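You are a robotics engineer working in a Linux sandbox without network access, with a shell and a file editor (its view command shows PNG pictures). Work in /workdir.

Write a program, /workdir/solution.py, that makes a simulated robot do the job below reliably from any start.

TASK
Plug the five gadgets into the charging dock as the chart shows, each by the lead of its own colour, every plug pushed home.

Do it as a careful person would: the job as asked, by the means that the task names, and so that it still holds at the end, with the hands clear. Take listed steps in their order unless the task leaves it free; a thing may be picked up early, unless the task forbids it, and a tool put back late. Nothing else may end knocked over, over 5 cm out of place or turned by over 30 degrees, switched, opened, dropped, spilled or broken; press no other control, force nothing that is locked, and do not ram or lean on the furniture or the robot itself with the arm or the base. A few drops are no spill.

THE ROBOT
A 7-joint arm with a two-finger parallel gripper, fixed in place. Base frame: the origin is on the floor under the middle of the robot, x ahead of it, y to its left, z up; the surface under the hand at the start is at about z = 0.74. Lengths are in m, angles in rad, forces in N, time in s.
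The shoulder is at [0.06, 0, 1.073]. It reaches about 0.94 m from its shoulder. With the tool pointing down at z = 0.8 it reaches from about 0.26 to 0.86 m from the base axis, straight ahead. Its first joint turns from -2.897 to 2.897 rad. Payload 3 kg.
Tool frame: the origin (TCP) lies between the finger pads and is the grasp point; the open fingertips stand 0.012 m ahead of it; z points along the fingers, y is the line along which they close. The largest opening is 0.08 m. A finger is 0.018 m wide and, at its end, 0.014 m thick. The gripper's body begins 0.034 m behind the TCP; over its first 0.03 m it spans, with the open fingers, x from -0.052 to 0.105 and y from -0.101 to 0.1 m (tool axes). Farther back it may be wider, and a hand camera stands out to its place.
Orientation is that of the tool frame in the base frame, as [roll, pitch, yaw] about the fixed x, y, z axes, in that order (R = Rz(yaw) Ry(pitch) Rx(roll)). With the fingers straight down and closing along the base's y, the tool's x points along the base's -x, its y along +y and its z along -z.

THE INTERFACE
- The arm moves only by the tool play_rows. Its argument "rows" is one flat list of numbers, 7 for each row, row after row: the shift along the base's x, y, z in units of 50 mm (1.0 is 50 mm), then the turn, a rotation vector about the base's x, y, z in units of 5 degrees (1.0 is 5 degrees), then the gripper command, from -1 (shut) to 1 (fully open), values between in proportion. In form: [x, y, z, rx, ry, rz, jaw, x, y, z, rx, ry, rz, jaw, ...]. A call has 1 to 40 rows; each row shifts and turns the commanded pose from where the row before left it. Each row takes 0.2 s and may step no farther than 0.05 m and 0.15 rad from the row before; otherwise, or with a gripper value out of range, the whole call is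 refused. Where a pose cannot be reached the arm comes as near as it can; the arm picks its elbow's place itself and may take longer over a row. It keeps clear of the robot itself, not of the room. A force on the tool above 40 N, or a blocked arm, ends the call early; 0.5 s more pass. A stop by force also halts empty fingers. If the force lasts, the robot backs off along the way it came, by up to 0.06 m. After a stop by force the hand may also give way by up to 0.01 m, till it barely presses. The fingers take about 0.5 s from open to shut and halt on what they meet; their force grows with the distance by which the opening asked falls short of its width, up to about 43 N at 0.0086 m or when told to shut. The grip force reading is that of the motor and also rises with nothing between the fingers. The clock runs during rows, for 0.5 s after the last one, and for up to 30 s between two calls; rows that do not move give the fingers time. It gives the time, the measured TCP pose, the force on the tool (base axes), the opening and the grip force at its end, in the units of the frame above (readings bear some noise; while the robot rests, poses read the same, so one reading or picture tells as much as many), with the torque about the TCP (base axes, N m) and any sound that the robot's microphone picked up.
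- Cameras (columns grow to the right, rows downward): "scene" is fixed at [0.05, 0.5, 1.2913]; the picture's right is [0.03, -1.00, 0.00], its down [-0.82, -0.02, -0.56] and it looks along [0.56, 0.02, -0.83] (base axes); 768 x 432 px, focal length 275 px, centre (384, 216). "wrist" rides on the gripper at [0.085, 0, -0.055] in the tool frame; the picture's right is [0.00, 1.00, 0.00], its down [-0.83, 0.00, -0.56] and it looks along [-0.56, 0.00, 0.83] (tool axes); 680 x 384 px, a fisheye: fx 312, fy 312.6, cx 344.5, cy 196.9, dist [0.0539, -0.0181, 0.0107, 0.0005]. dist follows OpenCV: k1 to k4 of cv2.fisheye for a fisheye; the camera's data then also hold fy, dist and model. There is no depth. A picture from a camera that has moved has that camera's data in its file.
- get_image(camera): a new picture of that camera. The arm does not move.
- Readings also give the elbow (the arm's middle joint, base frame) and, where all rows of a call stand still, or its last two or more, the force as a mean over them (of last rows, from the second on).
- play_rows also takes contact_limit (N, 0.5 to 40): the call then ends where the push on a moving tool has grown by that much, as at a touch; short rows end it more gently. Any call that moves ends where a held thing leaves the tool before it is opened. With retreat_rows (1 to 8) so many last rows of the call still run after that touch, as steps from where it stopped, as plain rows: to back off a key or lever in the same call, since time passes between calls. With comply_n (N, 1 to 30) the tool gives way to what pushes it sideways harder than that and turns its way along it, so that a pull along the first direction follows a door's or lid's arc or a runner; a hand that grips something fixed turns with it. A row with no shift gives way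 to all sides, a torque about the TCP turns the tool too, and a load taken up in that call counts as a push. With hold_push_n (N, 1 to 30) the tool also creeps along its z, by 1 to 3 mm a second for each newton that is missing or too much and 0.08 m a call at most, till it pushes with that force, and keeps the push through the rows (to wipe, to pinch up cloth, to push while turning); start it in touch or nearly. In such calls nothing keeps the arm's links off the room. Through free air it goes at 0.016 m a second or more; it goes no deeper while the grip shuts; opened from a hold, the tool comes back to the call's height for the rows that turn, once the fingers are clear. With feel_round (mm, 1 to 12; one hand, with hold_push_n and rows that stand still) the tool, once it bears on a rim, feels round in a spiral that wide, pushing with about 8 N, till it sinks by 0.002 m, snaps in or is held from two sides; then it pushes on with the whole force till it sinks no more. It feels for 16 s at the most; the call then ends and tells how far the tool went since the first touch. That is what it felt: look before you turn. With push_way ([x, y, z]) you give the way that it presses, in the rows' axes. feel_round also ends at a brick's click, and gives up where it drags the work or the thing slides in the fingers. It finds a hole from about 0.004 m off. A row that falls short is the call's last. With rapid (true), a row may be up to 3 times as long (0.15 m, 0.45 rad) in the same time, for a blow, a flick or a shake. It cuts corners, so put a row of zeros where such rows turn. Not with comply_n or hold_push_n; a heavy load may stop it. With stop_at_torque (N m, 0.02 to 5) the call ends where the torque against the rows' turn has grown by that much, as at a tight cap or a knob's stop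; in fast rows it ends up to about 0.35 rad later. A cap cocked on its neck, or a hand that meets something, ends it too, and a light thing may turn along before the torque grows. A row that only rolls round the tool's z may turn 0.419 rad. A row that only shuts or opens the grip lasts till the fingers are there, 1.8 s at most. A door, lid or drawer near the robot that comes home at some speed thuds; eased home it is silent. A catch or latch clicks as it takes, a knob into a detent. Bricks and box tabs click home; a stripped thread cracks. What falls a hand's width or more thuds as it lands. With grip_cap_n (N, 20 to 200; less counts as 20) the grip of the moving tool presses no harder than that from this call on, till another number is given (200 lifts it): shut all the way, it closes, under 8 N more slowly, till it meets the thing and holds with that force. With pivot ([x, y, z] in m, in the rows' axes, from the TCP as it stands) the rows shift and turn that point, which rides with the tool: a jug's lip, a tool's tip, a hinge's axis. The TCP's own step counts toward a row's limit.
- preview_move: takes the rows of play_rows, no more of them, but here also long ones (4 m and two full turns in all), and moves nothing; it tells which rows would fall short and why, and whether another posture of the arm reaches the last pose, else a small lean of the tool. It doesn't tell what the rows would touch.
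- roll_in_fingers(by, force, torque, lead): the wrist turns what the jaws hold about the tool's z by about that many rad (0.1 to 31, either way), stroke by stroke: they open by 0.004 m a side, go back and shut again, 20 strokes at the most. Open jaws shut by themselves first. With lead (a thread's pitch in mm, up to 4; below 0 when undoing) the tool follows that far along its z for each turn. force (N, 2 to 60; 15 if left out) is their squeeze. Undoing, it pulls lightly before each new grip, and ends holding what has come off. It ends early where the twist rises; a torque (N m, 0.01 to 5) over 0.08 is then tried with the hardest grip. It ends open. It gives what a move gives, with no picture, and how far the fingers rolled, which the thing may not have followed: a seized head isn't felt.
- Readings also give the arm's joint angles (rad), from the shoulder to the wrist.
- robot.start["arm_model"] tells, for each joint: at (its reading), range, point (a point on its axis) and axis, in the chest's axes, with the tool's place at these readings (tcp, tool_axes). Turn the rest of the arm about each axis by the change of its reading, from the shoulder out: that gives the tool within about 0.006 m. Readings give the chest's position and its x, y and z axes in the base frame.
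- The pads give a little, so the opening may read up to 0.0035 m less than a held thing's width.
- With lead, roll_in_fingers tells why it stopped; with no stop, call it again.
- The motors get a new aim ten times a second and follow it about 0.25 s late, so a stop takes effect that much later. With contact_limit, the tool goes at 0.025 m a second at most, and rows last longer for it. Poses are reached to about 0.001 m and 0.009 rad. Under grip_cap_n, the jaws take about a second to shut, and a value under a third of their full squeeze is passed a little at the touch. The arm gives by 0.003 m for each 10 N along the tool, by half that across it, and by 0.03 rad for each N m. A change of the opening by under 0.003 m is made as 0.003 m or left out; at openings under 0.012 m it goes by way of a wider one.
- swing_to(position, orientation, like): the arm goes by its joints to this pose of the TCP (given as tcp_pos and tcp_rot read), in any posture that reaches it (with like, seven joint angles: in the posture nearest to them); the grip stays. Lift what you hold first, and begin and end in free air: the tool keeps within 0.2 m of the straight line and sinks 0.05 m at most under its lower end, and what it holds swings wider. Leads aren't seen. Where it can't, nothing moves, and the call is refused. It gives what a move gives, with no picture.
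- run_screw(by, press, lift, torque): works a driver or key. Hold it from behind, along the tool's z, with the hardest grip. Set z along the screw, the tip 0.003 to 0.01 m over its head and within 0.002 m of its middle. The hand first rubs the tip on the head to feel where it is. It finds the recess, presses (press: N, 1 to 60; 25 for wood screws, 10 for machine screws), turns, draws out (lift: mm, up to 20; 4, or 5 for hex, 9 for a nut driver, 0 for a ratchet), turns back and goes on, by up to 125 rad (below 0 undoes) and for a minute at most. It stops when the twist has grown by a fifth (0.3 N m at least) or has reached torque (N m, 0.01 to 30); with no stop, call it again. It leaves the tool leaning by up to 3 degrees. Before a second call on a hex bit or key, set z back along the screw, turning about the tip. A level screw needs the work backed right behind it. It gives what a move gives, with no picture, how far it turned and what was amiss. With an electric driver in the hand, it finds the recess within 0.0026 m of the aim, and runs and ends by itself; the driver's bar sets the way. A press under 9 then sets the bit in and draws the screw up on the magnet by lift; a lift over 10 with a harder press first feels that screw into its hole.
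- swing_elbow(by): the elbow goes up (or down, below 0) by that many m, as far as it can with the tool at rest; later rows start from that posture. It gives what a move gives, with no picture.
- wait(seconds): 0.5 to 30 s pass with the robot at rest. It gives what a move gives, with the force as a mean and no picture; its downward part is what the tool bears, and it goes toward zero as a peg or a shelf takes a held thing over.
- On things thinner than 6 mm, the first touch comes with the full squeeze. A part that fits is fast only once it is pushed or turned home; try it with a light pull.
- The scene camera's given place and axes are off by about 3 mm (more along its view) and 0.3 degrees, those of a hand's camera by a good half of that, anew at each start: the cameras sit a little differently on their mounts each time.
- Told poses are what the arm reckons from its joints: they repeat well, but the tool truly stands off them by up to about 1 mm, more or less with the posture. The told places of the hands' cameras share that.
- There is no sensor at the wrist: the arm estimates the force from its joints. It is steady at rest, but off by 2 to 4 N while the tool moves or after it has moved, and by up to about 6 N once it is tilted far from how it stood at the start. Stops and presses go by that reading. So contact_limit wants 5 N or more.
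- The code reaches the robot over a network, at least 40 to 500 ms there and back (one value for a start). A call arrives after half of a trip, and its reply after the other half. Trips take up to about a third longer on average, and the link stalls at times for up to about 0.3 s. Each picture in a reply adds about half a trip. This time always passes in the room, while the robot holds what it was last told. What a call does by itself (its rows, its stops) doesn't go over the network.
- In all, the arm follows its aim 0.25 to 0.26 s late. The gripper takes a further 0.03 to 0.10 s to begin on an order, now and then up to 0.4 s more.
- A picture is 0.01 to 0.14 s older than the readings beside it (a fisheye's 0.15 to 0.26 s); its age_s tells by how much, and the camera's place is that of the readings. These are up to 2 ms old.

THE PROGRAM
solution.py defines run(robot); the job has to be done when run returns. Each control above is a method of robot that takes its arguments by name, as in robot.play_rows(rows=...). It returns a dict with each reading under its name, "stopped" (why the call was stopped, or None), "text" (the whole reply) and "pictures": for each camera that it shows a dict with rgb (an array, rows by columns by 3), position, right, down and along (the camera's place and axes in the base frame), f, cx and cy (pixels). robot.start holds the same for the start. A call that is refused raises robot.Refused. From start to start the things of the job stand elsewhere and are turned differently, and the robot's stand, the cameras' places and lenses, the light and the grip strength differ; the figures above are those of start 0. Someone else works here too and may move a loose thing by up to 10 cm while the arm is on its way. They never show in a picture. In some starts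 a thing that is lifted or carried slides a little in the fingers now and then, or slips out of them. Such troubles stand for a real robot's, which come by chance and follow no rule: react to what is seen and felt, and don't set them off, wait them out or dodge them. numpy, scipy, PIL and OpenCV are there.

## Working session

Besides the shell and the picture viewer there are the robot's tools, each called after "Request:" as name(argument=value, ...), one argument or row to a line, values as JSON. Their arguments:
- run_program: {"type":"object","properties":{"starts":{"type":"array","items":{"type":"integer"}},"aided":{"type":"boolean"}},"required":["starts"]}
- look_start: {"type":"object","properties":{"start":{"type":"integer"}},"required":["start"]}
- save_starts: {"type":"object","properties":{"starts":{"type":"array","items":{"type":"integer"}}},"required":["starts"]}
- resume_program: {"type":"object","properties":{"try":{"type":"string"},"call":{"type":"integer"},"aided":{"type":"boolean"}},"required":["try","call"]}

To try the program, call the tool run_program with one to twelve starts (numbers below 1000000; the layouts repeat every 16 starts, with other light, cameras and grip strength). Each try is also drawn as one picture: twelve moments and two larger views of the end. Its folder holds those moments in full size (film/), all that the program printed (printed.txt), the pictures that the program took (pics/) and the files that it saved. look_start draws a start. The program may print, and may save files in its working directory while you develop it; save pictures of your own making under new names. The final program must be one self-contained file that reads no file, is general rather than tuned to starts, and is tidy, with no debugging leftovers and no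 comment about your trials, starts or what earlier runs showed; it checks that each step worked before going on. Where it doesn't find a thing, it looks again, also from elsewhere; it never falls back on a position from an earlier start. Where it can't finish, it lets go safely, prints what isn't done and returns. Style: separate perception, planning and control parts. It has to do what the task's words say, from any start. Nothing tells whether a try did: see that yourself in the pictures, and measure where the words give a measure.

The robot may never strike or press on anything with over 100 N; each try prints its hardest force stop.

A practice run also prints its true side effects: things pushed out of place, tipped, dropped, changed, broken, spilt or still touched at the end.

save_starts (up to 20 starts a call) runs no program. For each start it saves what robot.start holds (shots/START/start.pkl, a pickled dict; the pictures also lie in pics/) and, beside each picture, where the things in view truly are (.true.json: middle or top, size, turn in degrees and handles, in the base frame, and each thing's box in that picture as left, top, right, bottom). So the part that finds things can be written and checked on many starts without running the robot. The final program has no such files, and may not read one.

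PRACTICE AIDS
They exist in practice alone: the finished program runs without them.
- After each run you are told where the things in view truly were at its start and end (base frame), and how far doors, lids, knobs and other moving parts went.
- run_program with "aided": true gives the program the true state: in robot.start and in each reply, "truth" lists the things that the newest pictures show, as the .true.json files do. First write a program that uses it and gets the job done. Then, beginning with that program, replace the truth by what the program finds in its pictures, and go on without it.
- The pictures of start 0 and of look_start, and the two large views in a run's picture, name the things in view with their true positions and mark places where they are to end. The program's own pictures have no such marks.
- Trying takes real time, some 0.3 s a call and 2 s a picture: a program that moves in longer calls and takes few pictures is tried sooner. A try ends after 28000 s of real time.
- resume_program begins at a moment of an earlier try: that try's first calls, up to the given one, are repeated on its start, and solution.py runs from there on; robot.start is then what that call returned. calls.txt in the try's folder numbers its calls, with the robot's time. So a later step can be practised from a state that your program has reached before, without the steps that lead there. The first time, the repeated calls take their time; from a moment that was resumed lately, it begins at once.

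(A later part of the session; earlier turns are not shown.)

```bash
cd /workdir; cat src/o_plan.py src/s_arm.py
```

```text
TAKE_LEAN = 46.0                # the hand's lean over a lying plug; its back just clears the table
PROP_ANGLE = 9.0                # how far from upright a plug stands when it is set on its tip
PROP_FORCE = 14.0               # how hard it is pressed on the table then
FEEL_ANGLE = 50.0               # how far from upright it is when its place in the fingers is felt for
PLAY = 0.004                    # between each finger and the plug, as the hand comes down round it
CAGE = 0.002                    # the same, while the hand shifts its hold
HOVER = 0.05                    # how far over a plug the hand stops to look
TETHER = 0.22                   # how far from its seated end a lead's other end is worked on


def hold_angle(grip):
    """How far a held plug points away from the fingers' direction, toward the camera, in degrees."""
    return np.degrees(np.arctan2(grip.axis[0], grip.axis[2]))


def fingers_at(place, heading, lean, floor):
    """The tool's pose with the fingers' lowest edge over a place, at the height of floor."""
    axes = tool_axes(heading, lean)
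    lowest = FINGER_ENDS[0 if lean > 0 else 1] if abs(lean) > 5 else FINGER_ENDS.mean(0)
    return np.array([place[0], place[1], floor]) - axes @ lowest, axes


def fingers_round(plug, heading, lean, shift=0.0, lift=0.0):
    """The tool's pose with the fingers reaching to a lying plug's underside, at its hold or farther along."""
    place = plug.hold + shift * plug.axis
    return fingers_at(place, heading, lean, max(plug.bottom, place[2] - plug.height / 2) + 0.0003 + lift)


def holding_pose(grip, plug):
    """The tool's pose that puts the held plug where this one is."""
    axes = plug.axes @ grip.axes.T
    return plug.centre - axes @ grip.centre, axes


def upright_pose(grip, tip, heading, tilt=0.0):
    """The tool's pose that puts the held plug's tip at this place, tilted from upright toward heading."""
    axes = tool_axes(heading, tilt - hold_angle(grip))
    return tip - axes @ grip.tip, axes


@dataclass
class Grasp:
    """A way to take a lying plug. Unless it is final, the plug is only moved by it and then taken anew."""
    pose: tuple
    opening: float
    final: bool

    def moved(self, old, new):
        """The same grasp on a plug that lies a little otherwise."""
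        swing = turn(np.cross(level(old.axis), level(new.axis)))
        rise = (old.height - new.height) / 2 * UP
        return replace(self, pose=(new.hold + rise + swing @ (self.pose[0] - old.hold), swing @ self.pose[1]))


def plan_grasp(room, kinematics, plug):
    """The best way to take a lying plug, or None."""
    if plug.shape == CORD:
        options, floors, shifts = [], (0.0,), (0.0,)
    else:
        options, floors, shifts = [(0, TAKE_LEAN, 0, 0.0, 0)], (0.0, 0.003), (0, 0.006, 0.012)
    for lean, twist, floor, shift in itertools.product((0, 20, -20), (0, 20, -20, 35, -35, 180, 160, -160, 145, -145), floors, shifts):
        askew = min(abs(twist), 180 - abs(twist))
        cost = 2 + abs(lean) / 10 + 600 * floor + 150 * abs(shift - (askew > 0) * 0.006) + askew / 10 + 3 * (abs(twist) > 90)
        options.append((cost, lean, twist, floor, shift))

    def grasp(lean, twist, floor, shift):
        heading, askew = turn(np.radians(twist) * UP) @ plug.axis, np.radians(twist)
        opening = plug.shape.diagonal / abs(np.cos(askew)) + 0.018 * abs(np.tan(askew)) + 2 * PLAY
        return Grasp(fingers_round(plug, heading, lean, shift, floor), opening, lean == TAKE_LEAN)

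    def extra_cost(budget, *option):
        way = grasp(*option)
        cost = min(30, room.in_the_way(way.pose, finger_boxes(way.opening + 0.002), 0.001) + room.in_the_way(way.pose, HAND, 0.001) / 4) / 2
        if cost < budget and min(room.clearance(raised(way.pose, h), way.opening) for h in (0, 0.02, 0.05)) > 0.003 \
                and kinematics.reaches(way.pose, raised(way.pose, 0.05)):
            return cost
        return None

    best = cheapest(sorted(options), extra_cost)
    return best and grasp(*best)


def plan_second_look(room, kinematics, plug, pose):
    """A pose near this one over a plug, with the hand leaning otherwise, so that the two views tell its height. Or None."""
    own = tool_lean(pose[1])
    for lean in sorted((0, 10, 20, 35, TAKE_LEAN), key=lambda lean: -abs(lean - own)):
        other = raised(fingers_round(plug, pose[1][:, 0], lean), HOVER)
        if abs(lean - own) > 19 and min(room.clearance(p, 0.05) for p in kinematics.line(pose, other)) > 0.004 and kinematics.reaches(other):
            return other
    return None


def plan_tow(room, kinematics, plug, cord, anchor):
    """How to draw a plug into the open by its cord: the grasp on the cord and where to take it, or None."""
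    site = room.site
    for piece, distance in cord[1:]:
        room.overlook(piece.hold, 0.012)
        if grasp := plan_grasp(room, kinematics, piece):
            break
    else:
        return None
    options = []
    for along, back in itertools.product(np.arange(-0.26, 0.27, 0.02), (-0.15, -0.17, -0.19)):
        place = site.at(along, back, 0)
        to_plug = (plug.centre - place) * (1, 1, 0)
        if anchor is None or np.linalg.norm((place - anchor)[:2]) < LEAD_LENGTH - 0.08 - distance:
            towed = place + min(distance, np.linalg.norm(to_plug)) * unit(to_plug)
            options.append((max(site.local(towed)[1], -0.12) + 0.15 * np.linalg.norm(to_plug), place, unit(to_plug)))
    for _, place, way in sorted(options, key=lambda option: option[0]):
        pose = fingers_at(place, way * np.sign(way @ grasp.pose[1][:, 0]), 0, site.table + 0.004)
        if room.clearance(pose, 0.02) > 0.005 and kinematics.reaches(pose):
            return grasp, pose
    return None


def plan_rake(room, kinematics, plug):
    """How the shut fingers can draw a plug out into the open: their first and last pose, or None."""
    for behind, degrees, lean in itertools.product((0.014, 0.0), (0, 25, -25, 50, -50), (-20, -10, 0)):
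        heading = room.site.heading(degrees)
        floor = plug.bottom + (0.0035 if behind else plug.height - 0.002)
        first = fingers_at(plug.centre - behind * heading, heading, lean, floor)
        last = (first[0] + max(0.05, room.site.local(plug.centre)[1] + 0.135) * heading, first[1])
        way = [raised(first, 0.04), first] + kinematics.line(first, last, 0.015)
        if min(room.clearance(pose, 0) for pose in way) > 0.002 and kinematics.reaches(first, last):
            return first, last
    return None


def work_spots(room, near, heading, anchor):
    """Places and headings on the table's free front, the nearest and least turned first."""
    site, spots = room.site, []
    for along, back in itertools.product(np.arange(-0.24, 0.25, 0.02), (-0.09, -0.11, -0.13, -0.15, -0.17)):
        place = site.at(along, back, 0)
        if anchor is None or np.linalg.norm((place - anchor)[:2]) < TETHER:
            for degrees in range(-105, 106, 15):
                turned = np.degrees(np.arccos(np.clip(site.heading(degrees) @ level(heading), -1, 1)))
                cost = np.linalg.norm((place - near)[:2]) / 0.04 + turned / 40 + abs(degrees) / 120
                spots.append((cost, place, site.heading(degrees)))
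    return sorted(spots, key=lambda spot: spot[0])


def cheapest(options, extra_cost):
    """Of options sorted by a first cost, the one with the least whole cost. extra_cost gives None to rule one out."""
    best = (np.inf, None)
    for cost, *option in options:
        if cost >= best[0]:
            break
        extra = extra_cost(best[0] - cost, *option)
        if extra is not None and cost + extra < best[0]:
            best = (cost + extra, option)
    return best[1]


def plan_lay_down(room, kinematics, grip, pose, anchor):
    """Where to lay a held plug so that the leaning hand has room round it: the plug as it will lie, or None."""
    plug, opening = grip.carried(*pose), grip.shape.diagonal + 2 * CAGE

    def extra_cost(budget, place, heading):
        laid = lying(plug.shape, place, heading, room.site.table, plug.on_edge)
        poses = [fingers_round(laid, heading, lean) for lean in (0, TAKE_LEAN)]
        poses.append(holding_pose(grip, laid))
        cost = sum(room.crowding(place + s * heading, 0.016) for s in (-0.02, 0, 0.02)) / 3
        cost += room.in_the_way(poses[1], finger_boxes(opening), 0.006) / 2 + room.in_the_way(poses[1], HAND, 0.002) / 8
        if cost < budget and min(room.clearance(pose, opening) for pose in poses) > 0.006 and kinematics.reaches(*poses):
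            return cost + 2.5 * (room.clearance(fingers_round(laid, heading, TAKE_LEAN, -0.03), opening) < 0.004)
        return None

    spot = cheapest(work_spots(room, plug.centre, plug.axis, anchor), extra_cost)
    return spot and lying(plug.shape, *spot, room.site.table, plug.on_edge)


def plan_pivot(room, kinematics, grip, pose, anchor, tilt):
    """Where to set a held plug on its tip to turn it in the fingers: the tool's pose, or None."""
    def extra_cost(budget, place, heading):
        first = upright_pose(grip, place, heading, tilt)
        last = (first[0] + 0.022 * heading - 0.003 * UP, first[1])
        feeling = upright_pose(slid(grip, angle=np.radians(-2 * tilt)), place, heading, FEEL_ANGLE)
        cost = room.crowding(place, 0.016) / 2 + (room.in_the_way(first, HAND, 0.002) + room.in_the_way(last, HAND, 0.002)) / 8
        if cost < budget and min(room.clearance(p, grip.across) for p in (first, raised(last, 0.003), raised(feeling, -0.004))) > 0.002 \
                and kinematics.reaches(first, last, raised(first, 0.03), feeling):
            return cost
        return None

    spot = cheapest(work_spots(room, grip.carried(*pose).centre, pose[1][:, 0], anchor), extra_cost)
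    return spot and upright_pose(grip, *spot, tilt)


def plan_put_down(room, kinematics, grip, pose, anchor):
    """Where to let go of a held plug so that it comes to lie on the free table: the tool's pose, or None."""
    def release(place, heading):
        axes = tool_axes(heading, min(30.0, 90 - hold_angle(grip)))
        lowest = min((np.vstack(grip.parts() + [FINGER_ENDS]) @ axes[2]))
        return place - (axes @ grip.centre) * (1, 1, 0) + (0.003 - lowest) * UP, axes

    def extra_cost(budget, place, heading):
        cost, pose = room.crowding(place, 0.03) / 5, release(place, heading)
        return cost if cost < budget and room.clearance(pose, 0.04) > 0.005 and kinematics.reaches(pose) else None

    spot = cheapest(work_spots(room, grip.carried(*pose).centre, pose[1][:, 0], anchor), extra_cost)
    return spot and release(*spot)


def plan_insertion(room, kinematics, grip, socket):
    """The heading with which the hand has most room to put the held plug into this socket, or None."""
    if grip.shape == SMALL_ROUND:
        choices = (0, -30, 30, -60, 60, -90, 90)
    else:
        choices = (-90, 90) if grip.on_edge else (0,)
    options = []
    for degrees in choices:
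        heading = room.site.heading(degrees)
        home, over = (upright_pose(grip, socket.place + h * UP, heading) for h in (-grip.shape.tip, 0.03))
        gap = room.clearance(home, grip.across)
        if gap > (0.001 if grip.shape == WIDE else 0.003) and kinematics.reaches(home, over):
            options.append((min(gap, 0.008) - abs(degrees) * 1e-5, degrees))
    return room.site.heading(max(options)[1]) if options else None


def best_hold_angle(room, kinematics, grip, socket, square):
    """The angle in the fingers that does for this socket with the least turning and some to spare, or None.

    A plug that may be askew between the pads has to be turned by some degrees: that squares it."""
    @functools.cache
    def works(angle):
        return plan_insertion(room, kinematics, slid(grip, angle=np.radians(angle - now)), socket) is not None

    now = hold_angle(grip)
    if square and works(now):
        return now
    for spare in (4, 2, 0):
        for angle in range(26, 1, -2):
            if abs(angle - now) > (2 if square else 7) and all(works(angle + off) for off in (0, spare, -spare)):
                return angle
    return None


class TapSearch:
    """Where a hole may be, after taps that missed it. Offsets are across and along the camera's line of sight."""

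    def __init__(self, window, doubt):
        self.window = np.array(window)
        self.grid = np.stack(np.meshgrid(*[np.arange(-0.005, 0.00501, 0.0002)] * 2), -1)
        spread = (self.grid / doubt) ** 2
        self.belief = np.exp(-spread.sum(2) / 2) + 0.03 * np.exp(-spread.sum(2) / 12)

    def _finds(self, offset):
        return np.exp(-(((self.grid - offset) / self.window) ** 4).sum(2))

    def missed(self, offset):
        self.belief = self.belief * (1 - 0.85 * self._finds(offset))

    def next(self):
        chance = cv2.filter2D(self.belief, -1, self._finds(np.zeros(2)), borderType=cv2.BORDER_CONSTANT)
        return self.grid[np.unravel_index(chance.argmax(), chance.shape)]


# ======================================================================================================
# Control
# ======================================================================================================

class Setback(Exception):
    """A step did not work; the job looks again and starts that plug anew."""


class Arm:
    """Moves the tool to poses. Rows count from the commanded pose, so that is kept beside the measured one."""

    def __init__(self, robot):
        self.robot, self.kinematics = robot, Kinematics(robot.start)
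        self.lens, self.jaw, self.reading_error, self.snaps = Lens(), 1.0, np.zeros(3), 0
        self._read(robot.start)
        self.aim = self.pose
        camera = View(robot.start["pictures"]["wrist"])
        self.camera = ((camera.told_place - self.position) @ self.axes, camera.told_axes @ self.axes)

    def _read(self, reply):
        self.position = np.array(reply["tcp_pos"], float) - self.reading_error
        self.axes = Rotation.from_euler("xyz", reply["tcp_rot"]).as_matrix()
        self.force = np.array(reply["wrist_force"], float)
        self.opening = float(reply["gripper_width"])
        self.squeeze = float(reply["grasp_force"])
        self.joints = np.array(reply["joint angles"], float)
        self.text = reply.get("text") or ""
        self.stopped = reply.get("stopped")
        self.snaps += "snap" in self.text

    @property
    def pose(self):
        return self.position, self.axes

    @property
    def held_width(self):
        """The width of what is held, allowing for the give of the pads."""
        return self.opening + 0.00105

    def follow(self, poses, **options):
        """Goes through these poses, a row for each. False if that was cut short."""
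        for first in range(0, len(poses), 40):
            rows = []
            for position, axes in poses[first:first + 40]:
                rows += [*(position - self.aim[0]) / 0.05, *np.degrees(turn_between(self.aim[1], axes)) / 5, self.jaw]
                self.aim = (position, axes)
            self._read(self.robot.play_rows(rows=[float(v) for v in rows], **options))
            if self.stopped or "out of reach" in self.text:
                self.aim = self.pose
                return False
        return True

    def move(self, *poses, step=0.03, **options):
        """Goes to these poses one after the other, on straight ways."""
        path = [self.aim]
        for pose in poses:
            if np.linalg.norm(pose[0] - path[-1][0]) + np.linalg.norm(turn_between(path[-1][1], pose[1])) > 1e-6:
                path += self.kinematics.line(path[-1], pose, step)
        return self.follow(path[1:], **options)

    def shift(self, by, **options):
        return self.move((self.aim[0] + by, self.aim[1]), **options)

    def rest(self, rows=2, **options):
        return self.follow([self.aim] * rows, **options)

    def set_jaws(self, opening):
        self.jaw = float(np.clip(opening / 0.04 - 1, -1, 1))

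    def jaws(self, opening):
        self.set_jaws(opening)
        self.rest(3)

    def straighten(self):
        """Brings a posture that has wandered back to the plain one. The hand has to be in free air."""
        plain = self.kinematics.solve(*self.aim)
        if plain is None or np.abs(plain - self.joints).max() < 0.3:
            return
        orientation = Rotation.from_matrix(self.aim[1]).as_euler("xyz")
        try:
            self._read(self.robot.swing_to(position=self.aim[0].tolist(), orientation=orientation.tolist(), like=plain.tolist()))
        except self.robot.Refused:
            return
        self.aim = self.pose

    def look(self):
        """Takes a picture at rest. The camera's told pose is steadier than the tool's, so it corrects that."""
        self.rest(1)
        view = View(self.robot.get_image(camera="wrist")["pictures"]["wrist"], self.lens)
        self.axes = view.told_axes.T @ self.camera[1]
        position = view.told_place - self.axes @ self.camera[0]
        self.reading_error, self.position = self.reading_error + self.position - position, position
        return view
```

```bash
cd /workdir; cat src/t_skills.py
```

```text
class Handling:
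    """Takes one plug from the table into its socket."""

    def __init__(self, arm, bench, views, colour, socket, anchor):
        self.arm, self.kinematics, self.bench, self.views = arm, arm.kinematics, bench, views
        self.room, self.table = Room(bench, clutter(views, bench)), bench.site.table
        self.colour, self.socket, self.anchor = colour, socket, anchor
        self.grip = None                                    # the held plug, in the tool's frame
        self.doubt = np.array([0.0005, 0.0004, 0.02])       # how well that is known: across, along, angle

    def plug_in(self, plug):
        try:
            self.take(plug)
            self.stand_up()
            self.insert()
        except Setback as setback:
            note("SETBACK", setback)
            self.give_up()
            raise

    def give_up(self):
        """Lays down whatever is held, and leaves the hand open and raised."""
        arm = self.arm
        arm.aim = arm.pose
        if self.grip is not None and arm.opening > 0.002:
            arm.shift(0.015 * UP, step=0.005, grip_cap_n=200)
            pose = plan_put_down(self.room, self.kinematics, self.grip, arm.pose, self.anchor)
            route = pose and plan_route(self.room, self.kinematics, arm.aim, raised(pose, 0.012), self.grip.across, 0.04, self.grip)
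            if route and arm.move(*route, contact_limit=12):
                arm.move(pose, step=0.004, contact_limit=6)
        arm.jaws(max(0.024, arm.opening + 0.006))
        arm.shift(0.06 * UP, step=0.01)

    # -- moving and feeling ---------------------------------------------------------------------------

    def carry(self, goal, lowest):
        """Brings the held plug to a pose, and gives up if its cord holds it back."""
        arm = self.arm
        route = plan_route(self.room, self.kinematics, arm.aim, goal, self.grip.across, lowest, self.grip)
        if route is None:
            raise Setback("there is no free way for the plug")
        if not arm.move(*route, contact_limit=12):
            raise Setback("the plug was held up on its way")
        if arm.opening < 0.003:
            raise Setback("the plug slipped out of the fingers")

    def touch_down(self, depth):
        """Lowers the tool till it touches."""
        if self.arm.shift(-depth * UP, step=0.004, contact_limit=5):
            raise Setback("nothing was touched")

    def fits_the_opening(self):
        return self.grip.shape.thickness - 0.0015 < self.arm.held_width < self.grip.shape.diagonal + 0.0015

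    def check_grip(self):
        if not self.fits_the_opening():
            raise Setback("the plug is not between the fingers")

    def sits_square(self):
        """Tells from the opening whether the pads bear on two faces of the plug, and takes note which."""
        ways = [replace(self.grip, on_edge=way) for way in ways_to_lie(self.grip.shape)]
        self.grip = min(ways, key=lambda way: abs(way.across - self.arm.held_width))
        return self.grip.shape == SMALL_ROUND or abs(self.grip.across - self.arm.held_width) < 0.0005

    def see_shoulder(self, view, reach=0.011):
        shoulder = Shoulder(view, self.arm.pose, self.colour, self.grip, reach)
        if shoulder.ray is None:
            raise Setback("the plug is not seen in the fingers")
        return shoulder

    # -- taking ---------------------------------------------------------------------------------------

    def take(self, plug):
        """Ends with the plug held flat on the table by the leaning hand."""
        arm = self.arm
        grasp, plug = self.get_over(plug)
        self.come_down(grasp)
        if not grasp.final:
            self.shut_on(plug)
            if arm.opening < 0.003:
                raise Setback("the fingers missed the plug")
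            plug = self.lay_down_and_lean()
        self.shut_at_the_right_place(plug)

    def come_down(self, grasp):
        arm = self.arm
        arm.set_jaws(grasp.opening)
        arm.move(raised(grasp.pose, 0.025), step=0.008)
        if not arm.move(grasp.pose, step=0.005, contact_limit=7) and arm.position[2] > grasp.pose[0][2] + 0.003:
            raise Setback("the fingers did not get down to the table")

    def go_over(self, pose, opening):
        self.arm.set_jaws(opening)
        route = plan_route(self.room, self.kinematics, self.arm.aim, pose, opening, 0.16)
        if route is None or not self.arm.move(*route):
            raise Setback("the hand did not get over the plug")

    def get_over(self, plug):
        """Brings the hand over the plug and looks at it from there: the way to take it, and the plug."""
        for _ in range(4):
            grasp = plan_grasp(self.room, self.kinematics, plug)
            if grasp is None:
                self.draw_out(plug)
                raise Setback("the plug had to be drawn out into the open first")
            over = raised(grasp.pose, HOVER)
            first = plan_second_look(self.room, self.kinematics, plug, over)
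            self.go_over(first or over, 0.05)
            views = [self.arm.look()]
            if first:
                self.arm.move(over)
                views.append(self.arm.look())
            planned_for, plug = plug, refit_lying(views, self.bench, self.colour, plug)
            note("over", plug, grasp.final, tool_lean(self.arm.axes), grasp.opening)
            if plug.misfit > WORST_MISFIT:
                raise Setback("the plug is no longer where it was")
            if np.linalg.norm((plug.hold - planned_for.hold)[:2]) < 0.004 and level(plug.axis) @ level(planned_for.axis) > 0.995:
                return grasp.moved(planned_for, plug), plug
        raise Setback("the plug does not lie still")

    def draw_out(self, plug):
        """Gets a plug out of a corner: by its cord, or else with the fingertips."""
        arm, cord = self.arm, follow_cord(self.views, self.bench, self.colour, plug)
        if tow := plan_tow(self.room, self.kinematics, plug, cord, self.anchor):
            grasp, goal = tow
            note("tow", self.bench.site.local(grasp.pose[0]), self.bench.site.local(goal[0]), len(cord))
            self.go_over(raised(grasp.pose, HOVER), grasp.opening)
            self.come_down(grasp)
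            arm.jaws(0)
            note("cord", arm.opening)
            route = plan_route(self.room, self.kinematics, arm.aim, goal, 0.004, 0.035)
            if route and arm.opening > 0.001:
                arm.move(*route, contact_limit=8)
        elif rake := plan_rake(self.room, self.kinematics, plug):
            self.go_over(raised(rake[0], HOVER), 0)
            arm.move(rake[0], step=0.005, contact_limit=5)
            note("rake", arm.position - rake[0][0])
            arm.shift(rake[1][0] - rake[0][0], step=0.005, contact_limit=15)
        else:
            raise Setback("the hand has no room round the plug")

    def shut_on(self, plug):
        """Shuts the fingers; they bring the plug into line, but it may stay rolled onto a corner."""
        arm = self.arm
        arm.jaws(0)
        middle = plug.centre - ((plug.centre - arm.position) @ arm.axes[:, 1]) * arm.axes[:, 1]
        heading = arm.axes[:, 0] * np.sign(level(arm.axes[:, 0]) @ plug.axis)
        self.grip = lying(plug.shape, middle, heading, plug.bottom, plug.on_edge, plug.pitch).seen_from(*arm.pose)
        square = self.sits_square()
        height = self.grip.height if square else 0.9 * plug.shape.diagonal
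        self.grip.centre += (height - plug.height) / 2 * arm.axes[2]
        note("shut", self.grip, arm.opening, arm.squeeze)

    def lay_down_and_lean(self):
        """Lays the plug where there is room, and leans the hand round it while the loosened fingers keep it there."""
        arm = self.arm
        self.room.overlook(self.grip.carried(*arm.pose).centre, 0.03)
        plug = plan_lay_down(self.room, self.kinematics, self.grip, arm.pose, self.anchor)
        if plug is None:
            raise Setback("there is no room to lay the plug down")
        down, in_line = holding_pose(self.grip, plug), self.fits_the_opening()
        self.carry(raised(down, 0.012), 0.04)
        arm.move(down, step=0.004, contact_limit=6)
        self.grip = None
        if not in_line or plug.axis @ arm.axes[:, 0] < 0:
            raise Setback("the plug had to be moved into the open first")
        arm.jaws(plug.shape.diagonal + 2 * CAGE)
        self.lean_round(plug, 10)
        seen = refit_lying([arm.look()], self.bench, self.colour, plug, (0, -0.012, -0.024, 0.012, 0.024))
        note("cage", plug, seen)
        if seen.misfit < WORST_MISFIT:
            place = plug.centre + ((seen.centre - plug.centre) @ plug.axis) * plug.axis
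            plug = lying(plug.shape, place, plug.axis, self.table, seen.on_edge, seen.pitch)
        self.lean_round(plug, TAKE_LEAN)
        arm.move(fingers_round(plug, plug.axis, TAKE_LEAN), step=0.003)
        return plug

    def lean_round(self, plug, lean):
        """Leans the hand with the fingers staying either side of a lying plug."""
        arm = self.arm
        poses = [fingers_round(plug, plug.axis, angle, lift=0.0015) for angle in np.linspace(tool_lean(arm.axes), lean, 10)]
        if self.room.clearance(poses[-1], arm.opening) < 0.002 or not arm.move(*poses, step=0.004):
            raise Setback("the hand could not lean round the plug")

    def shut_at_the_right_place(self, plug):
        """Shuts and looks; if the plug is held too far along, loosens the fingers and shifts them."""
        arm = self.arm
        for _ in range(3):
            self.shut_on(plug)
            view = arm.look()
            off = self.see_shoulder(view, 0.032).miss(self.grip)
            note("along", off)
            if abs(off) < 0.002:
                break
            arm.jaws(plug.shape.diagonal + 2 * CAGE)
            self.grip, plug = None, replace(plug, centre=plug.centre - off * level(plug.axis))
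            goal = (arm.aim[0] - off * level(plug.axis), arm.aim[1])
            if self.room.clearance(goal, arm.opening) < 0.002:
                raise Setback("the plug has slid out of reach")
            arm.move(goal, step=0.004)
        else:
            raise Setback("the plug keeps shifting between the fingers")
        self.check_grip()
        self.grip = centred(view, arm.pose, self.colour, slid(self.grip, along=-off))
        note("grip", self.grip)

    # -- turning it in the fingers --------------------------------------------------------------------

    def stand_up(self):
        """Turns the plug in the fingers till the hand can put it upright into its socket."""
        square = self.grip.shape == SMALL_ROUND
        for _ in range(5):
            wanted = best_hold_angle(self.room, self.kinematics, self.grip, self.socket, square)
            if wanted is None:
                raise Setback("the hand has no room at the socket")
            if wanted == hold_angle(self.grip):
                return
            self.pivot(wanted)
            square = self.sits_square()
        raise Setback("the plug would not turn in the fingers")

    def pivot(self, wanted):
        """Presses the plug's tip on the table and, with a light grip, moves the hand on over it."""
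        arm, angle = self.arm, hold_angle(self.grip)
        tilt = np.clip((angle - wanted) / 2, -PROP_ANGLE, PROP_ANGLE)
        pose = plan_pivot(self.room, self.kinematics, self.grip, arm.pose, self.anchor, tilt)
        if pose is None:
            raise Setback("there is no room to turn the plug")
        self.carry(raised(pose, 0.012), 0.045)
        free, heading = arm.force[2], level(arm.axes[:, 0])
        self.touch_down(0.024)
        propped = self.grip.carried(*arm.pose)
        note("touch", propped.bottom - self.table)
        arm.rest(3, grip_cap_n=20)
        lever, tilts = np.linalg.norm(self.grip.tip - self.grip.hold), np.radians(np.linspace(tilt, tilt + wanted - angle, 4))
        steps = lever * (np.outer(-np.diff(np.sin(tilts)), heading) + np.outer(np.diff(np.cos(tilts)), UP))
        for step in steps + 0.0007 * np.sign(tilt) * heading:
            for _ in range(4):
                if (missing := PROP_FORCE - (arm.force[2] - free)) > 2:
                    arm.shift(-missing / 3000 * UP, step=0.002)
            arm.shift(step, step=0.002)
            note("stroked", arm.force - free * UP)
        stood = arm.pose
        arm.shift(0.016 * UP, step=0.008, grip_cap_n=200)
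        self.check_grip()
        self.sits_square()
        self.grip = slid(self.grip, angle=np.radians(wanted - angle))
        self.measure_grip(propped, stood)

    def measure_grip(self, propped, stood):
        """Finds out how the plug sits now: by a second touch, with the hand leaning, and by a look."""
        arm, heading = self.arm, level(self.arm.axes[:, 0])
        arm.move(raised(upright_pose(self.grip, propped.tip, heading, FEEL_ANGLE), 0.016))
        self.touch_down(0.028)
        touched = arm.pose
        arm.shift(0.008 * UP)
        view = arm.look()
        shoulder = self.see_shoulder(view)

        def errors(grip):
            first, second = grip.carried(*stood), grip.carried(*touched)
            return (shoulder.miss(grip) / 0.00015, (first.bottom - second.bottom) / 0.0004, (second.bottom - self.table) / 0.0008,
                    (first.tip - propped.tip) @ heading / 0.003)

        self.grip = centred(view, arm.pose, self.colour, fit_grip(self.grip, (0.0015, 0.002, 0.2), errors))
        self.doubt = np.array([0.0007, 0.0005, 0.04])
        note("pivoted", self.grip, arm.opening, np.array(errors(self.grip)) + 1e-9)

    # -- putting it in --------------------------------------------------------------------------------

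    def insert(self):
        arm, site, socket = self.arm, self.bench.site, self.socket
        heading = plan_insertion(self.room, self.kinematics, self.grip, socket)
        self.carry(upright_pose(self.grip, socket.place + 0.04 * UP, heading), 0.08)
        view = arm.look()
        shoulder, found = self.see_shoulder(view), find_hole(view, socket.place, site, socket.shape.hole, 0.003)
        note("hover", shoulder.miss(self.grip), found and found[1], arm.joints)
        if abs(shoulder.miss(self.grip)) > 0.0008:
            self.doubt = np.array([0.0015, 0.005, 0.06])
        self.grip = fit_grip(self.grip, self.doubt, lambda grip: shoulder.miss(grip) / 0.00015)
        touched, free = self.touch_beside(heading)
        self.grip, hole = locate_hole(self.grip, self.doubt, shoulder, touched, socket.place, found and (view, found[0]))
        note("grip", self.grip, "hole", site.local(hole) - site.local(socket.place))
        self.tap_in(hole, heading, free)
        self.let_go()

    def touch_beside(self, heading):
        """Touches the top next to the hole, on its other side if something lies there. Gives the pose, and the force when free."""
        arm, site, place, touches = self.arm, self.bench.site, self.socket.place, []
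        beside = 0.008 * site.back if self.socket.shape == WIDE else -0.0115 * np.sign(site.local(place)[0] + 0.01) * site.along
        for side in (1, -1, 0.9):
            arm.move(upright_pose(self.grip, place + side * beside + 0.007 * UP, heading), step=0.01)
            free = arm.force[2]
            self.touch_down(0.013)
            touches.append((-self.depth_in(place), arm.pose, free))
            note("touch", touches[-1][0], arm.force[2] - free)
            if touches[-1][0] < 0.0012:
                break
            arm.shift(0.004 * UP)
        return min(touches, key=lambda touch: touch[0])[1:]

    def depth_in(self, hole):
        return hole[2] - self.grip.carried(*self.arm.pose).bottom

    def tap_in(self, hole, heading, free):
        """Taps round the hole's likeliest place till the tip goes in."""
        arm, plane = self.arm, np.array([np.cross(UP, heading), heading])
        window = (0.0005, 0.0007) if self.socket.shape == WIDE else (0.0008, 0.0009)
        search, stray, snaps = TapSearch(window, (0.0004, 0.0004 + self.doubt[0])), np.zeros(2), arm.snaps

        def lower(offset, height):
            """Comes down at this offset from the hole; gives the offset that the tip has in fact."""
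            pose = upright_pose(self.grip, hole + (offset - stray) @ plane, heading)
            up = (arm.aim[0] + (pose[0][2] + 0.004 - arm.aim[0][2]) * UP, arm.aim[1])
            arm.move(up, raised(pose, 0.004), step=0.006)
            arm.move(raised(pose, height), step=0.002)
            return plane @ (self.grip.carried(*arm.pose).tip - hole)

        stray = lower(np.zeros(2), 0.001)
        for _ in range(16):
            aim = search.next()
            offset = lower(aim, -0.003)
            if self.depth_in(hole) > 0.0004:
                arm.shift(-0.003 * UP, step=0.002)
            note("tap", aim, offset, self.depth_in(hole), arm.force[2] - free)
            if self.depth_in(hole) > 0.0023:
                return self.push_home(hole, free, snaps)
            search.missed(offset)
            stray = stray + 0.6 * (offset - aim)
        raise Setback("the plug did not find the hole")

    def push_home(self, hole, free, snaps):
        """Pushes straight down till the plug snaps in. Where it sticks, it is rocked about its tip, first the way it gave."""
        arm, column = self.arm, self.arm.position
        rocks, side, last = iter((5, -10, 14, -18, 9)), None, 0.0
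        for _ in range(40):
            depth, push = self.depth_in(hole), arm.force[2] - free
            note("push", depth, push, arm.snaps > snaps, arm.position - column, arm.force)
            if (arm.snaps > snaps and push > 15) or (push > 29 and depth > self.grip.shape.tip - 0.001):
                note("home", depth, push, arm.snaps > snaps)
                return
            if push > 29 or (push > 17 and depth < last + 0.0003 and depth < self.grip.shape.tip - 0.004):
                note("JAM", depth, push, (arm.position - column) @ arm.axes[:, :2])
                if (angle := next(rocks, None)) is None:
                    break
                side = side or np.copysign(1, (column - arm.position) @ level(arm.axes[:, 0]))
                swing, tip = turn(np.radians(side * angle) * arm.axes[:, 1]), self.grip.carried(*arm.pose).tip
                arm.move((tip + swing @ (arm.position - tip) - 0.004 * UP, swing @ arm.aim[1]), step=0.001)
                column = arm.position
            else:
                arm.shift(0.5 * (column - arm.position) * (1, 1, 0) - np.clip((33 - push) / 4000, 0.0015, 0.004) * UP, step=0.002)
            last = depth
        raise Setback("the plug would not go home")

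    def let_go(self):
        arm = self.arm
        arm.shift((arm.position - arm.aim[0]) * (0, 0, 1))
        arm.jaws(self.grip.across + 0.003)
        self.grip = None
        arm.shift(0.06 * UP, step=0.01)
```

```bash
cd /workdir; cat src/u_job.py; cat src/c_dock.py src/d_gadgets.py src/e_chart.py
```

```text
# ======================================================================================================
# The job
# ======================================================================================================

# Places of the wrist camera (along, back, height in the dock's frame) with the hand's heading and lean.
SURVEY_VIEWS = ((-0.15, -0.03, 0.27, -65, 0), (-0.03, -0.03, 0.24, 0, 0), (0.17, 0, 0.29, 85, 0), (0, -0.07, 0.26, 0, -28))
SPARE_SURVEY_VIEWS = ((0.1, -0.05, 0.25, 10, -10), (-0.08, -0.1, 0.26, -10, -25), (0.04, -0.12, 0.3, 0, -30), (-0.1, 0, 0.3, -30, 0))
TABLE_VIEWS = ((0.15, -0.135, 0.33, 0, 15), (-0.15, -0.135, 0.33, 0, 15))
SPARE_TABLE_VIEWS = ((-0.28, -0.04, 0.33, -40, 20), (0, -0.05, 0.33, 0, 20), (0.28, -0.04, 0.33, 40, 20))
CHECK_VIEWS = ((-0.09, -0.15, 0.2, 0, -22), (0.09, -0.15, 0.2, 0, -22))
LOOKOUTS = ((0.4, 0.4, 1.08), (0.5, 0.0, 1.08), (0.4, -0.35, 1.08))         # TCP places from which to look for the dock
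TRIES = 7                                                                   # for each plug


class Job:
    """Finds out where things are, then puts in one plug after the other."""

    def __init__(self, robot):
        self.robot, self.arm = robot, Arm(robot)
        self.bench = self.chart = None
        self.tries = collections.Counter()

    def do(self):
        try:
            self.survey()
            self.plug_in_all()
        except Setback as setback:
            print("Stopped:", setback)
        self.stand_clear()
        self.report()

    # -- looking --------------------------------------------------------------------------------------

    def look_from(self, site, along, back, height, heading, lean):
        arm = self.arm
        goal = viewpoint(site.at(along, back, height), site.heading(heading), lean)
        arm.move(raised(arm.aim, max(0.0, site.table + 0.24 - arm.aim[0][2])))
        arm.set_jaws(0.08)
        arm.move(raised(goal, max(0.0, site.table + 0.24 - goal[0][2])), goal)
        return arm.look()

    def sightings(self):
        """Pictures in which to seek the dock: those of the start, and then new ones from elsewhere."""
        arm = self.arm
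        yield [View(picture) for picture in self.robot.start["pictures"].values()]
        for place in np.array(LOOKOUTS):
            arm.move(raised(arm.aim, max(0.0, place[2] - arm.aim[0][2])), (place, tool_axes(-place)))
            yield [arm.look(), View(self.robot.get_image(camera="scene")["pictures"]["scene"])]

    def go_to_the_dock(self):
        """Ends over the dock: its rough site and a view of it."""
        arm = self.arm
        for views in self.sightings():
            site, score = max((find_dock(view, (0.45, 0.2), 0.5) for view in views), key=lambda found: found[1])
            position, axes = viewpoint(site.at(0, -0.11, 0.29), site.heading(0), 0)
            if score < DOCK_MATCH or not arm.kinematics.reaches((position, axes)):
                continue
            arm.move(raised(arm.aim, max(0.0, position[2] + 0.04 - arm.position[2])))
            arm.move((np.array([position[0], position[1], arm.aim[0][2]]), axes))
            arm.straighten()
            view = self.look_from(site, 0, -0.11, 0.29, 0, 0)
            site, score = find_dock(view, site.origin, 0.1)
            note("dock", site.origin, score)
            if score > DOCK_MATCH:
                return site, view
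        raise Setback("the dock was not found")

    def survey(self):
        """Finds the dock, the gadgets' sockets and what the chart says."""
        site, view = self.go_to_the_dock()
        views = [view] + [self.look_from(site, *place) for place in SURVEY_VIEWS[:-1]]
        for place in SURVEY_VIEWS[-1:] + SPARE_SURVEY_VIEWS:
            views.append(self.look_from(site, *place))
            site, self.arm.lens, agreeing = calibrate(views, site)
            sockets = {colour: find_socket(views, site, colour) for colour in COLOURS}
            self.bench = Bench(site, {colour: socket for colour, socket in sockets.items() if socket})
            self.chart = next(filter(None, (read_chart(view, self.bench) for view in views[4:])), None)
            note("survey", agreeing, self.chart, {c: s and np.round(site.local(s.place) * 1000, 1).tolist() for c, s in sockets.items()})
            if agreeing >= 12 and self.chart and all(sockets.values()):
                return
        if agreeing < 6 or not self.chart:
            raise Setback("the dock's slots or the chart could not be made out")

    def look_over(self, places):
        """Views from these places, beginning at the nearer end."""
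        site = self.bench.site
        places = min(places, places[::-1], key=lambda way: np.linalg.norm(site.at(*way[0][:3]) - self.arm.position))
        views = [self.look_from(site, *places[0])]
        self.arm.straighten()
        return views + [self.look_from(site, *place) for place in places[1:]]

    # -- choosing -------------------------------------------------------------------------------------

    def ends(self, colour):
        """The two sockets that the lead of this colour has to join."""
        return Socket(self.bench.site.slot(self.chart[colour]), WIDE), self.bench.sockets[colour]

    def open_ends(self, colour):
        return [socket for socket in self.ends(colour) if not self.bench.is_taken(socket)]

    def leads_to_do(self):
        """The leads still worth trying; low gadgets come first, so that the hand has room at them."""
        colours = sorted(self.bench.sockets, key=lambda colour: self.bench.sockets[colour].place[2])
        return [colour for colour in colours if self.open_ends(colour) and self.tries[colour] < TRIES]

    def next_plug(self, views):
        """The loose plug of a lead that is half done, else one of a lead that lies on top: its colour and pose, or None."""
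        def extra_cost(budget, colour, shape):
            if colour not in found:
                found[colour] = find_plugs(views, self.bench, colour, [end.shape for end in self.open_ends(colour)])
            plug = found[colour].get(shape)
            if plug is None:
                return None
            return crossings_over(views, self.bench, colour, plug) if len(self.open_ends(colour)) == 2 else 0

        found, options = {}, []
        for rank, colour in enumerate(self.leads_to_do()):
            ends = self.open_ends(colour)
            for k, end in enumerate(ends):
                options.append((0.7 * self.tries[colour] + len(ends) + 0.01 * rank + k * (3 - self.tries[colour]), colour, end.shape))
        best = cheapest(sorted(options, key=lambda option: option[0]), extra_cost)
        return best and (best[0], found[best[0]][best[1]])

    # -- doing ----------------------------------------------------------------------------------------

    def plug_in_next(self):
        views = self.look_over(TABLE_VIEWS)
        choice = self.next_plug(views)
        if choice is None:
            views += self.look_over(SPARE_TABLE_VIEWS)
            choice = self.next_plug(views)
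        if choice is None:
            self.tries.update(self.leads_to_do() * 3)
            return
        colour, plug = choice
        note("next", colour, plug)
        socket, other = self.ends(colour)[::1 if plug.shape == WIDE else -1]
        anchor = other.place if self.bench.is_taken(other) else None
        try:
            Handling(self.arm, self.bench, views, colour, socket, anchor).plug_in(plug)
        except Setback:
            self.tries[colour] += 1
        else:
            self.bench.seated.append(socket)
            self.tries[colour] = 0

    def plug_in_all(self):
        while self.leads_to_do():
            self.plug_in_next()
        self.look_over(CHECK_VIEWS)

    def stand_clear(self):
        arm = self.arm
        arm.move(raised(arm.aim, max(0.0, TABLE_Z + 0.27 - arm.aim[0][2])))

    def report(self):
        for colour in COLOURS:
            if not self.chart or colour not in self.bench.sockets:
                print(f"Not done: the {colour} lead, as its sockets were not found.")
                continue
            for end in self.open_ends(colour):
                print(f"Not done: the {'wide' if end.shape == WIDE else 'small'} {colour} plug is not in its socket.")


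def run(robot):
    Job(robot).do()
DOCK_MATCH = 0.57


def dock_template(step):
    """The dock from above (white top, dark slots, grey digits, dark surround) and where that holds."""
    grid = sheet(np.zeros(2), np.array([1.0, 0]), np.array([0, 1.0]), 0.108, 0.108, step)
    x, y = grid[..., 0], grid[..., 1]
    left, right, front, back = DOCK_TOP
    look = ((x > left) & (x < right) & (y > front) & (y < back)).astype(np.float32)
    for k in range(-2, 3):
        look[(abs(x - k * SLOT_PITCH) < 0.0066) & (abs(y) < 0.0028)] = 0
        look[(abs(x - k * SLOT_PITCH) < 0.005) & (abs(y - DIGIT_ROW) < 0.009)] = 0.4
    mask = (x > left - 0.009) & (x < right + 0.009) & (y > front - 0.009) & (y < back + 0.009)
    return ((look - look[mask].mean()) * mask).astype(np.float32), mask.astype(np.float32)


def find_dock(view, around, reach):
    """The best match for the dock within reach of a point: a rough Site and the match's score."""
    step = 0.002
    centre = np.array([around[0], around[1], TABLE_Z + DOCK_HEIGHT])
    grid = sheet(centre, np.array([1.0, 0, 0]), np.array([0, 1.0, 0]), reach + 0.108, reach + 0.108, step)
    whiteness = np.log(view.sample(view.rgb, grid).min(2).astype(np.float32) + 15)
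    look, mask = dock_template(step)
    half = look.shape[0] // 2

    def match(degrees):
        warp = cv2.getRotationMatrix2D((half, half), degrees, 1)
        t, m = (cv2.warpAffine(a, warp, a.shape) for a in (look, mask))
        total, squares = (cv2.matchTemplate(a, m, cv2.TM_CCORR) for a in (whiteness, whiteness ** 2))
        spread = np.maximum(squares - total ** 2 / m.sum(), 0) + 0.01 * m.sum()
        score = cv2.matchTemplate(whiteness, t, cv2.TM_CCORR) / np.sqrt(spread * (t * t).sum())
        _, best, _, (i, j) = cv2.minMaxLoc(score)
        return best, degrees, i, j

    rough = max(match(a) for a in range(-180, 180, 3))[1]
    score, degrees, i, j = max(match(rough + a) for a in np.arange(-2, 2.1, 0.5))
    return Site(grid[j + half, i + half].copy(), np.radians(degrees)), score


def find_hole(view, guess, site, size, reach):
    """A dark hole of this size in a level top near guess: its middle's pixel and a score. None if unclear."""
    step, border = 0.00025, 0.0025
    half = np.array(size) / 2 + border
    grid = sheet(guess, site.along, site.back, half[0] + reach, half[1] + reach, step)
    if not view.shows(grid[[0, 0, -1, -1], [0, -1, 0, -1]]).all():
        return None
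    offsets = sheet(np.zeros(2), np.array([1.0, 0]), np.array([0, 1.0]), half[0], half[1], step)
    look = np.clip((np.abs(offsets) - np.array(size) / 2).max(2) / 0.001 + 0.5, 0, 1).astype(np.float32)
    score = cv2.matchTemplate(view.sample(view.light, grid), look, cv2.TM_CCOEFF_NORMED)
    _, best, _, (i, j) = cv2.minMaxLoc(score)
    if best < 0.6 or not (0 < i < score.shape[1] - 1 and 0 < j < score.shape[0] - 1):
        return None
    weight = np.clip(score - 0.9 * best, 0, None)
    rows, columns = np.indices(score.shape)
    i, j = (columns * weight).sum() / weight.sum(), (rows * weight).sum() / weight.sum()
    shift = (i - (score.shape[1] - 1) / 2) * site.along - (j - (score.shape[0] - 1) / 2) * site.back
    return view.project(guess + shift * step), best


def white_of(views, site):
    """The colour of the dock's top, between its slots."""
    spots = np.array([[site.at((k + 0.5) * SLOT_PITCH, b, DOCK_HEIGHT) for k in range(-2, 2)] for b in (-0.02, -0.01, 0)])
    seen = [v.sample(v.rgb, spots)[v.shows(spots)] for v in views]
    seen = np.concatenate(seen).astype(float)
    light = seen.mean(1)
    usable = (light > 0.6 * np.median(light)) & (seen.max(1) < 250)
    return np.median(seen[usable if usable.sum() > 5 else light > 0], 0)


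def calibrate(views, site):
    """Fits the dock's frame and the wrist camera's mount to the slots in several views.

    Returns the site, the lens and the number of slot sightings that agree with them."""
    lens = Lens(white=white_of(views, site))

    def model(x):
        fitted = Lens(x[4:], lens.white)
        for view in views:
            view.use(fitted)
        return Site(x[:3], x[3]), fitted

    def errors(x):
        fitted = model(x)[0]
        seen = [view.project(fitted.slot(k)) - pixel for view, k, pixel in sightings]
        return np.concatenate(seen + [[(fitted.table - TABLE_Z) / 0.0008], x[4:7] / 0.004, x[7:] / 0.007])

    x = np.r_[site.origin, site.yaw, np.zeros(6)]
    for reach in (0.007, 0.0025):
        site = model(x)[0]
        sightings = [(view, k, hole[0]) for view in views for k in range(1, 6)
                     if (hole := find_hole(view, site.slot(k), site, WIDE.hole, reach))]
        if len(sightings) < 6:
            return site, lens, 0
        x = least_squares(errors, x, x_scale=0.001, loss="soft_l1", f_scale=0.5).x
    agree = int((np.linalg.norm(errors(x)[:-7].reshape(-1, 2), axis=1) < 1.5).sum())
    return *model(x), agree


def find_socket(views, site, colour):
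    """The socket in the top of the gadget of this colour, or None."""
    step, back = 0.001, 0.078
    best = (0.0, None)
    for height in np.arange(0.06, 0.15, 0.0015):
        grid = sheet(site.at(0, back, height), site.along, site.back, 0.2, 0.016, step)
        scores = []
        for view in views:
            paint, light = view.sample(view.colour(colour), grid), view.sample(view.light, grid)
            rim_paint, rim_light = ((135 * cv2.blur(a, (15, 9)) - 55 * cv2.blur(a, (11, 5))) / 80 for a in (paint, light))
            scores.append(rim_paint ** 2 * np.clip(1 - cv2.blur(light, (5, 3)) / (rim_light + 0.01), 0, 1))
        score = np.sqrt(np.clip(scores, 0, None)).mean(0)
        score[:7], score[-7:] = 0, 0
        if score.max() > best[0]:
            best = (score.max(), grid[np.unravel_index(score.argmax(), score.shape)])
    if best[0] < 0.3:
        return None
    found = []
    for shape in (SMALL_FLAT, SMALL_ROUND):
        seen = [(view, *hole) for view in views if (hole := find_hole(view, best[1], site, shape.hole, 0.003))]
        if len(seen) >= 2:
            place, miss = meeting_point([s[0] for s in seen], [s[1] for s in seen])
            if miss < 0.0015:
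                found.append((sum(s[2] for s in seen), Socket(place, shape)))
    return max(found, key=lambda f: f[0])[1] if found else None


def read_chart(view, bench):
    """The slot for each colour, from the order in which the chart's lines reach its drawn slots. None if unclear."""
    site = bench.site
    grid = sheet(site.at(0, 0.29, 0.13), site.along, unit(UP + 0.9 * site.back), 0.4, 0.22, 0.001)
    free = ~view.covered_by(bench.coloured_things())
    grey = np.ptp(view.rgb / view.lens.white, axis=2) < 0.25 * view.light
    paper = (view.sample((grey & free & (view.light > 0.7)).astype(np.float32), grid) > 0.5).astype(np.uint8)
    paper = cv2.morphologyEx(cv2.morphologyEx(paper, cv2.MORPH_OPEN, disc(5)), cv2.MORPH_CLOSE, disc(25))
    outlines = cv2.findContours(paper, cv2.RETR_EXTERNAL, cv2.CHAIN_APPROX_SIMPLE)[0]
    if not outlines:
        return None
    page = cv2.fillConvexPoly(np.zeros_like(paper), cv2.convexHull(max(outlines, key=cv2.contourArea)), 1)
    page, ends = cv2.erode(page, disc(21)), {}
    for colour in COLOURS:
        ink = view.colour(colour) * free
        if colour == "pink":                    # the blurred edge of a red line looks pink
            ink = ink * (cv2.dilate(view.colour("red"), disc(5)) < 0.3)
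        count, labels, stats, _ = cv2.connectedComponentsWithStats((view.sample(ink, grid) > 0.3) * page)
        rows, columns = np.nonzero(np.isin(labels, [k for k in range(1, count) if stats[k, cv2.CC_STAT_AREA] > 35]))
        if len(rows) == 0:
            return None
        ends[colour] = np.array([columns[rows > rows.max() - 4].mean(), rows.max()])
    order = sorted(ends, key=lambda colour: ends[colour][0])
    steps = np.diff([ends[colour] for colour in order], axis=0)
    if np.linalg.norm(np.diff(steps, axis=0), axis=1).max() > 0.3 * steps[:, 0].mean():
        return None
    return {colour: number + 1 for number, colour in enumerate(order)}
```

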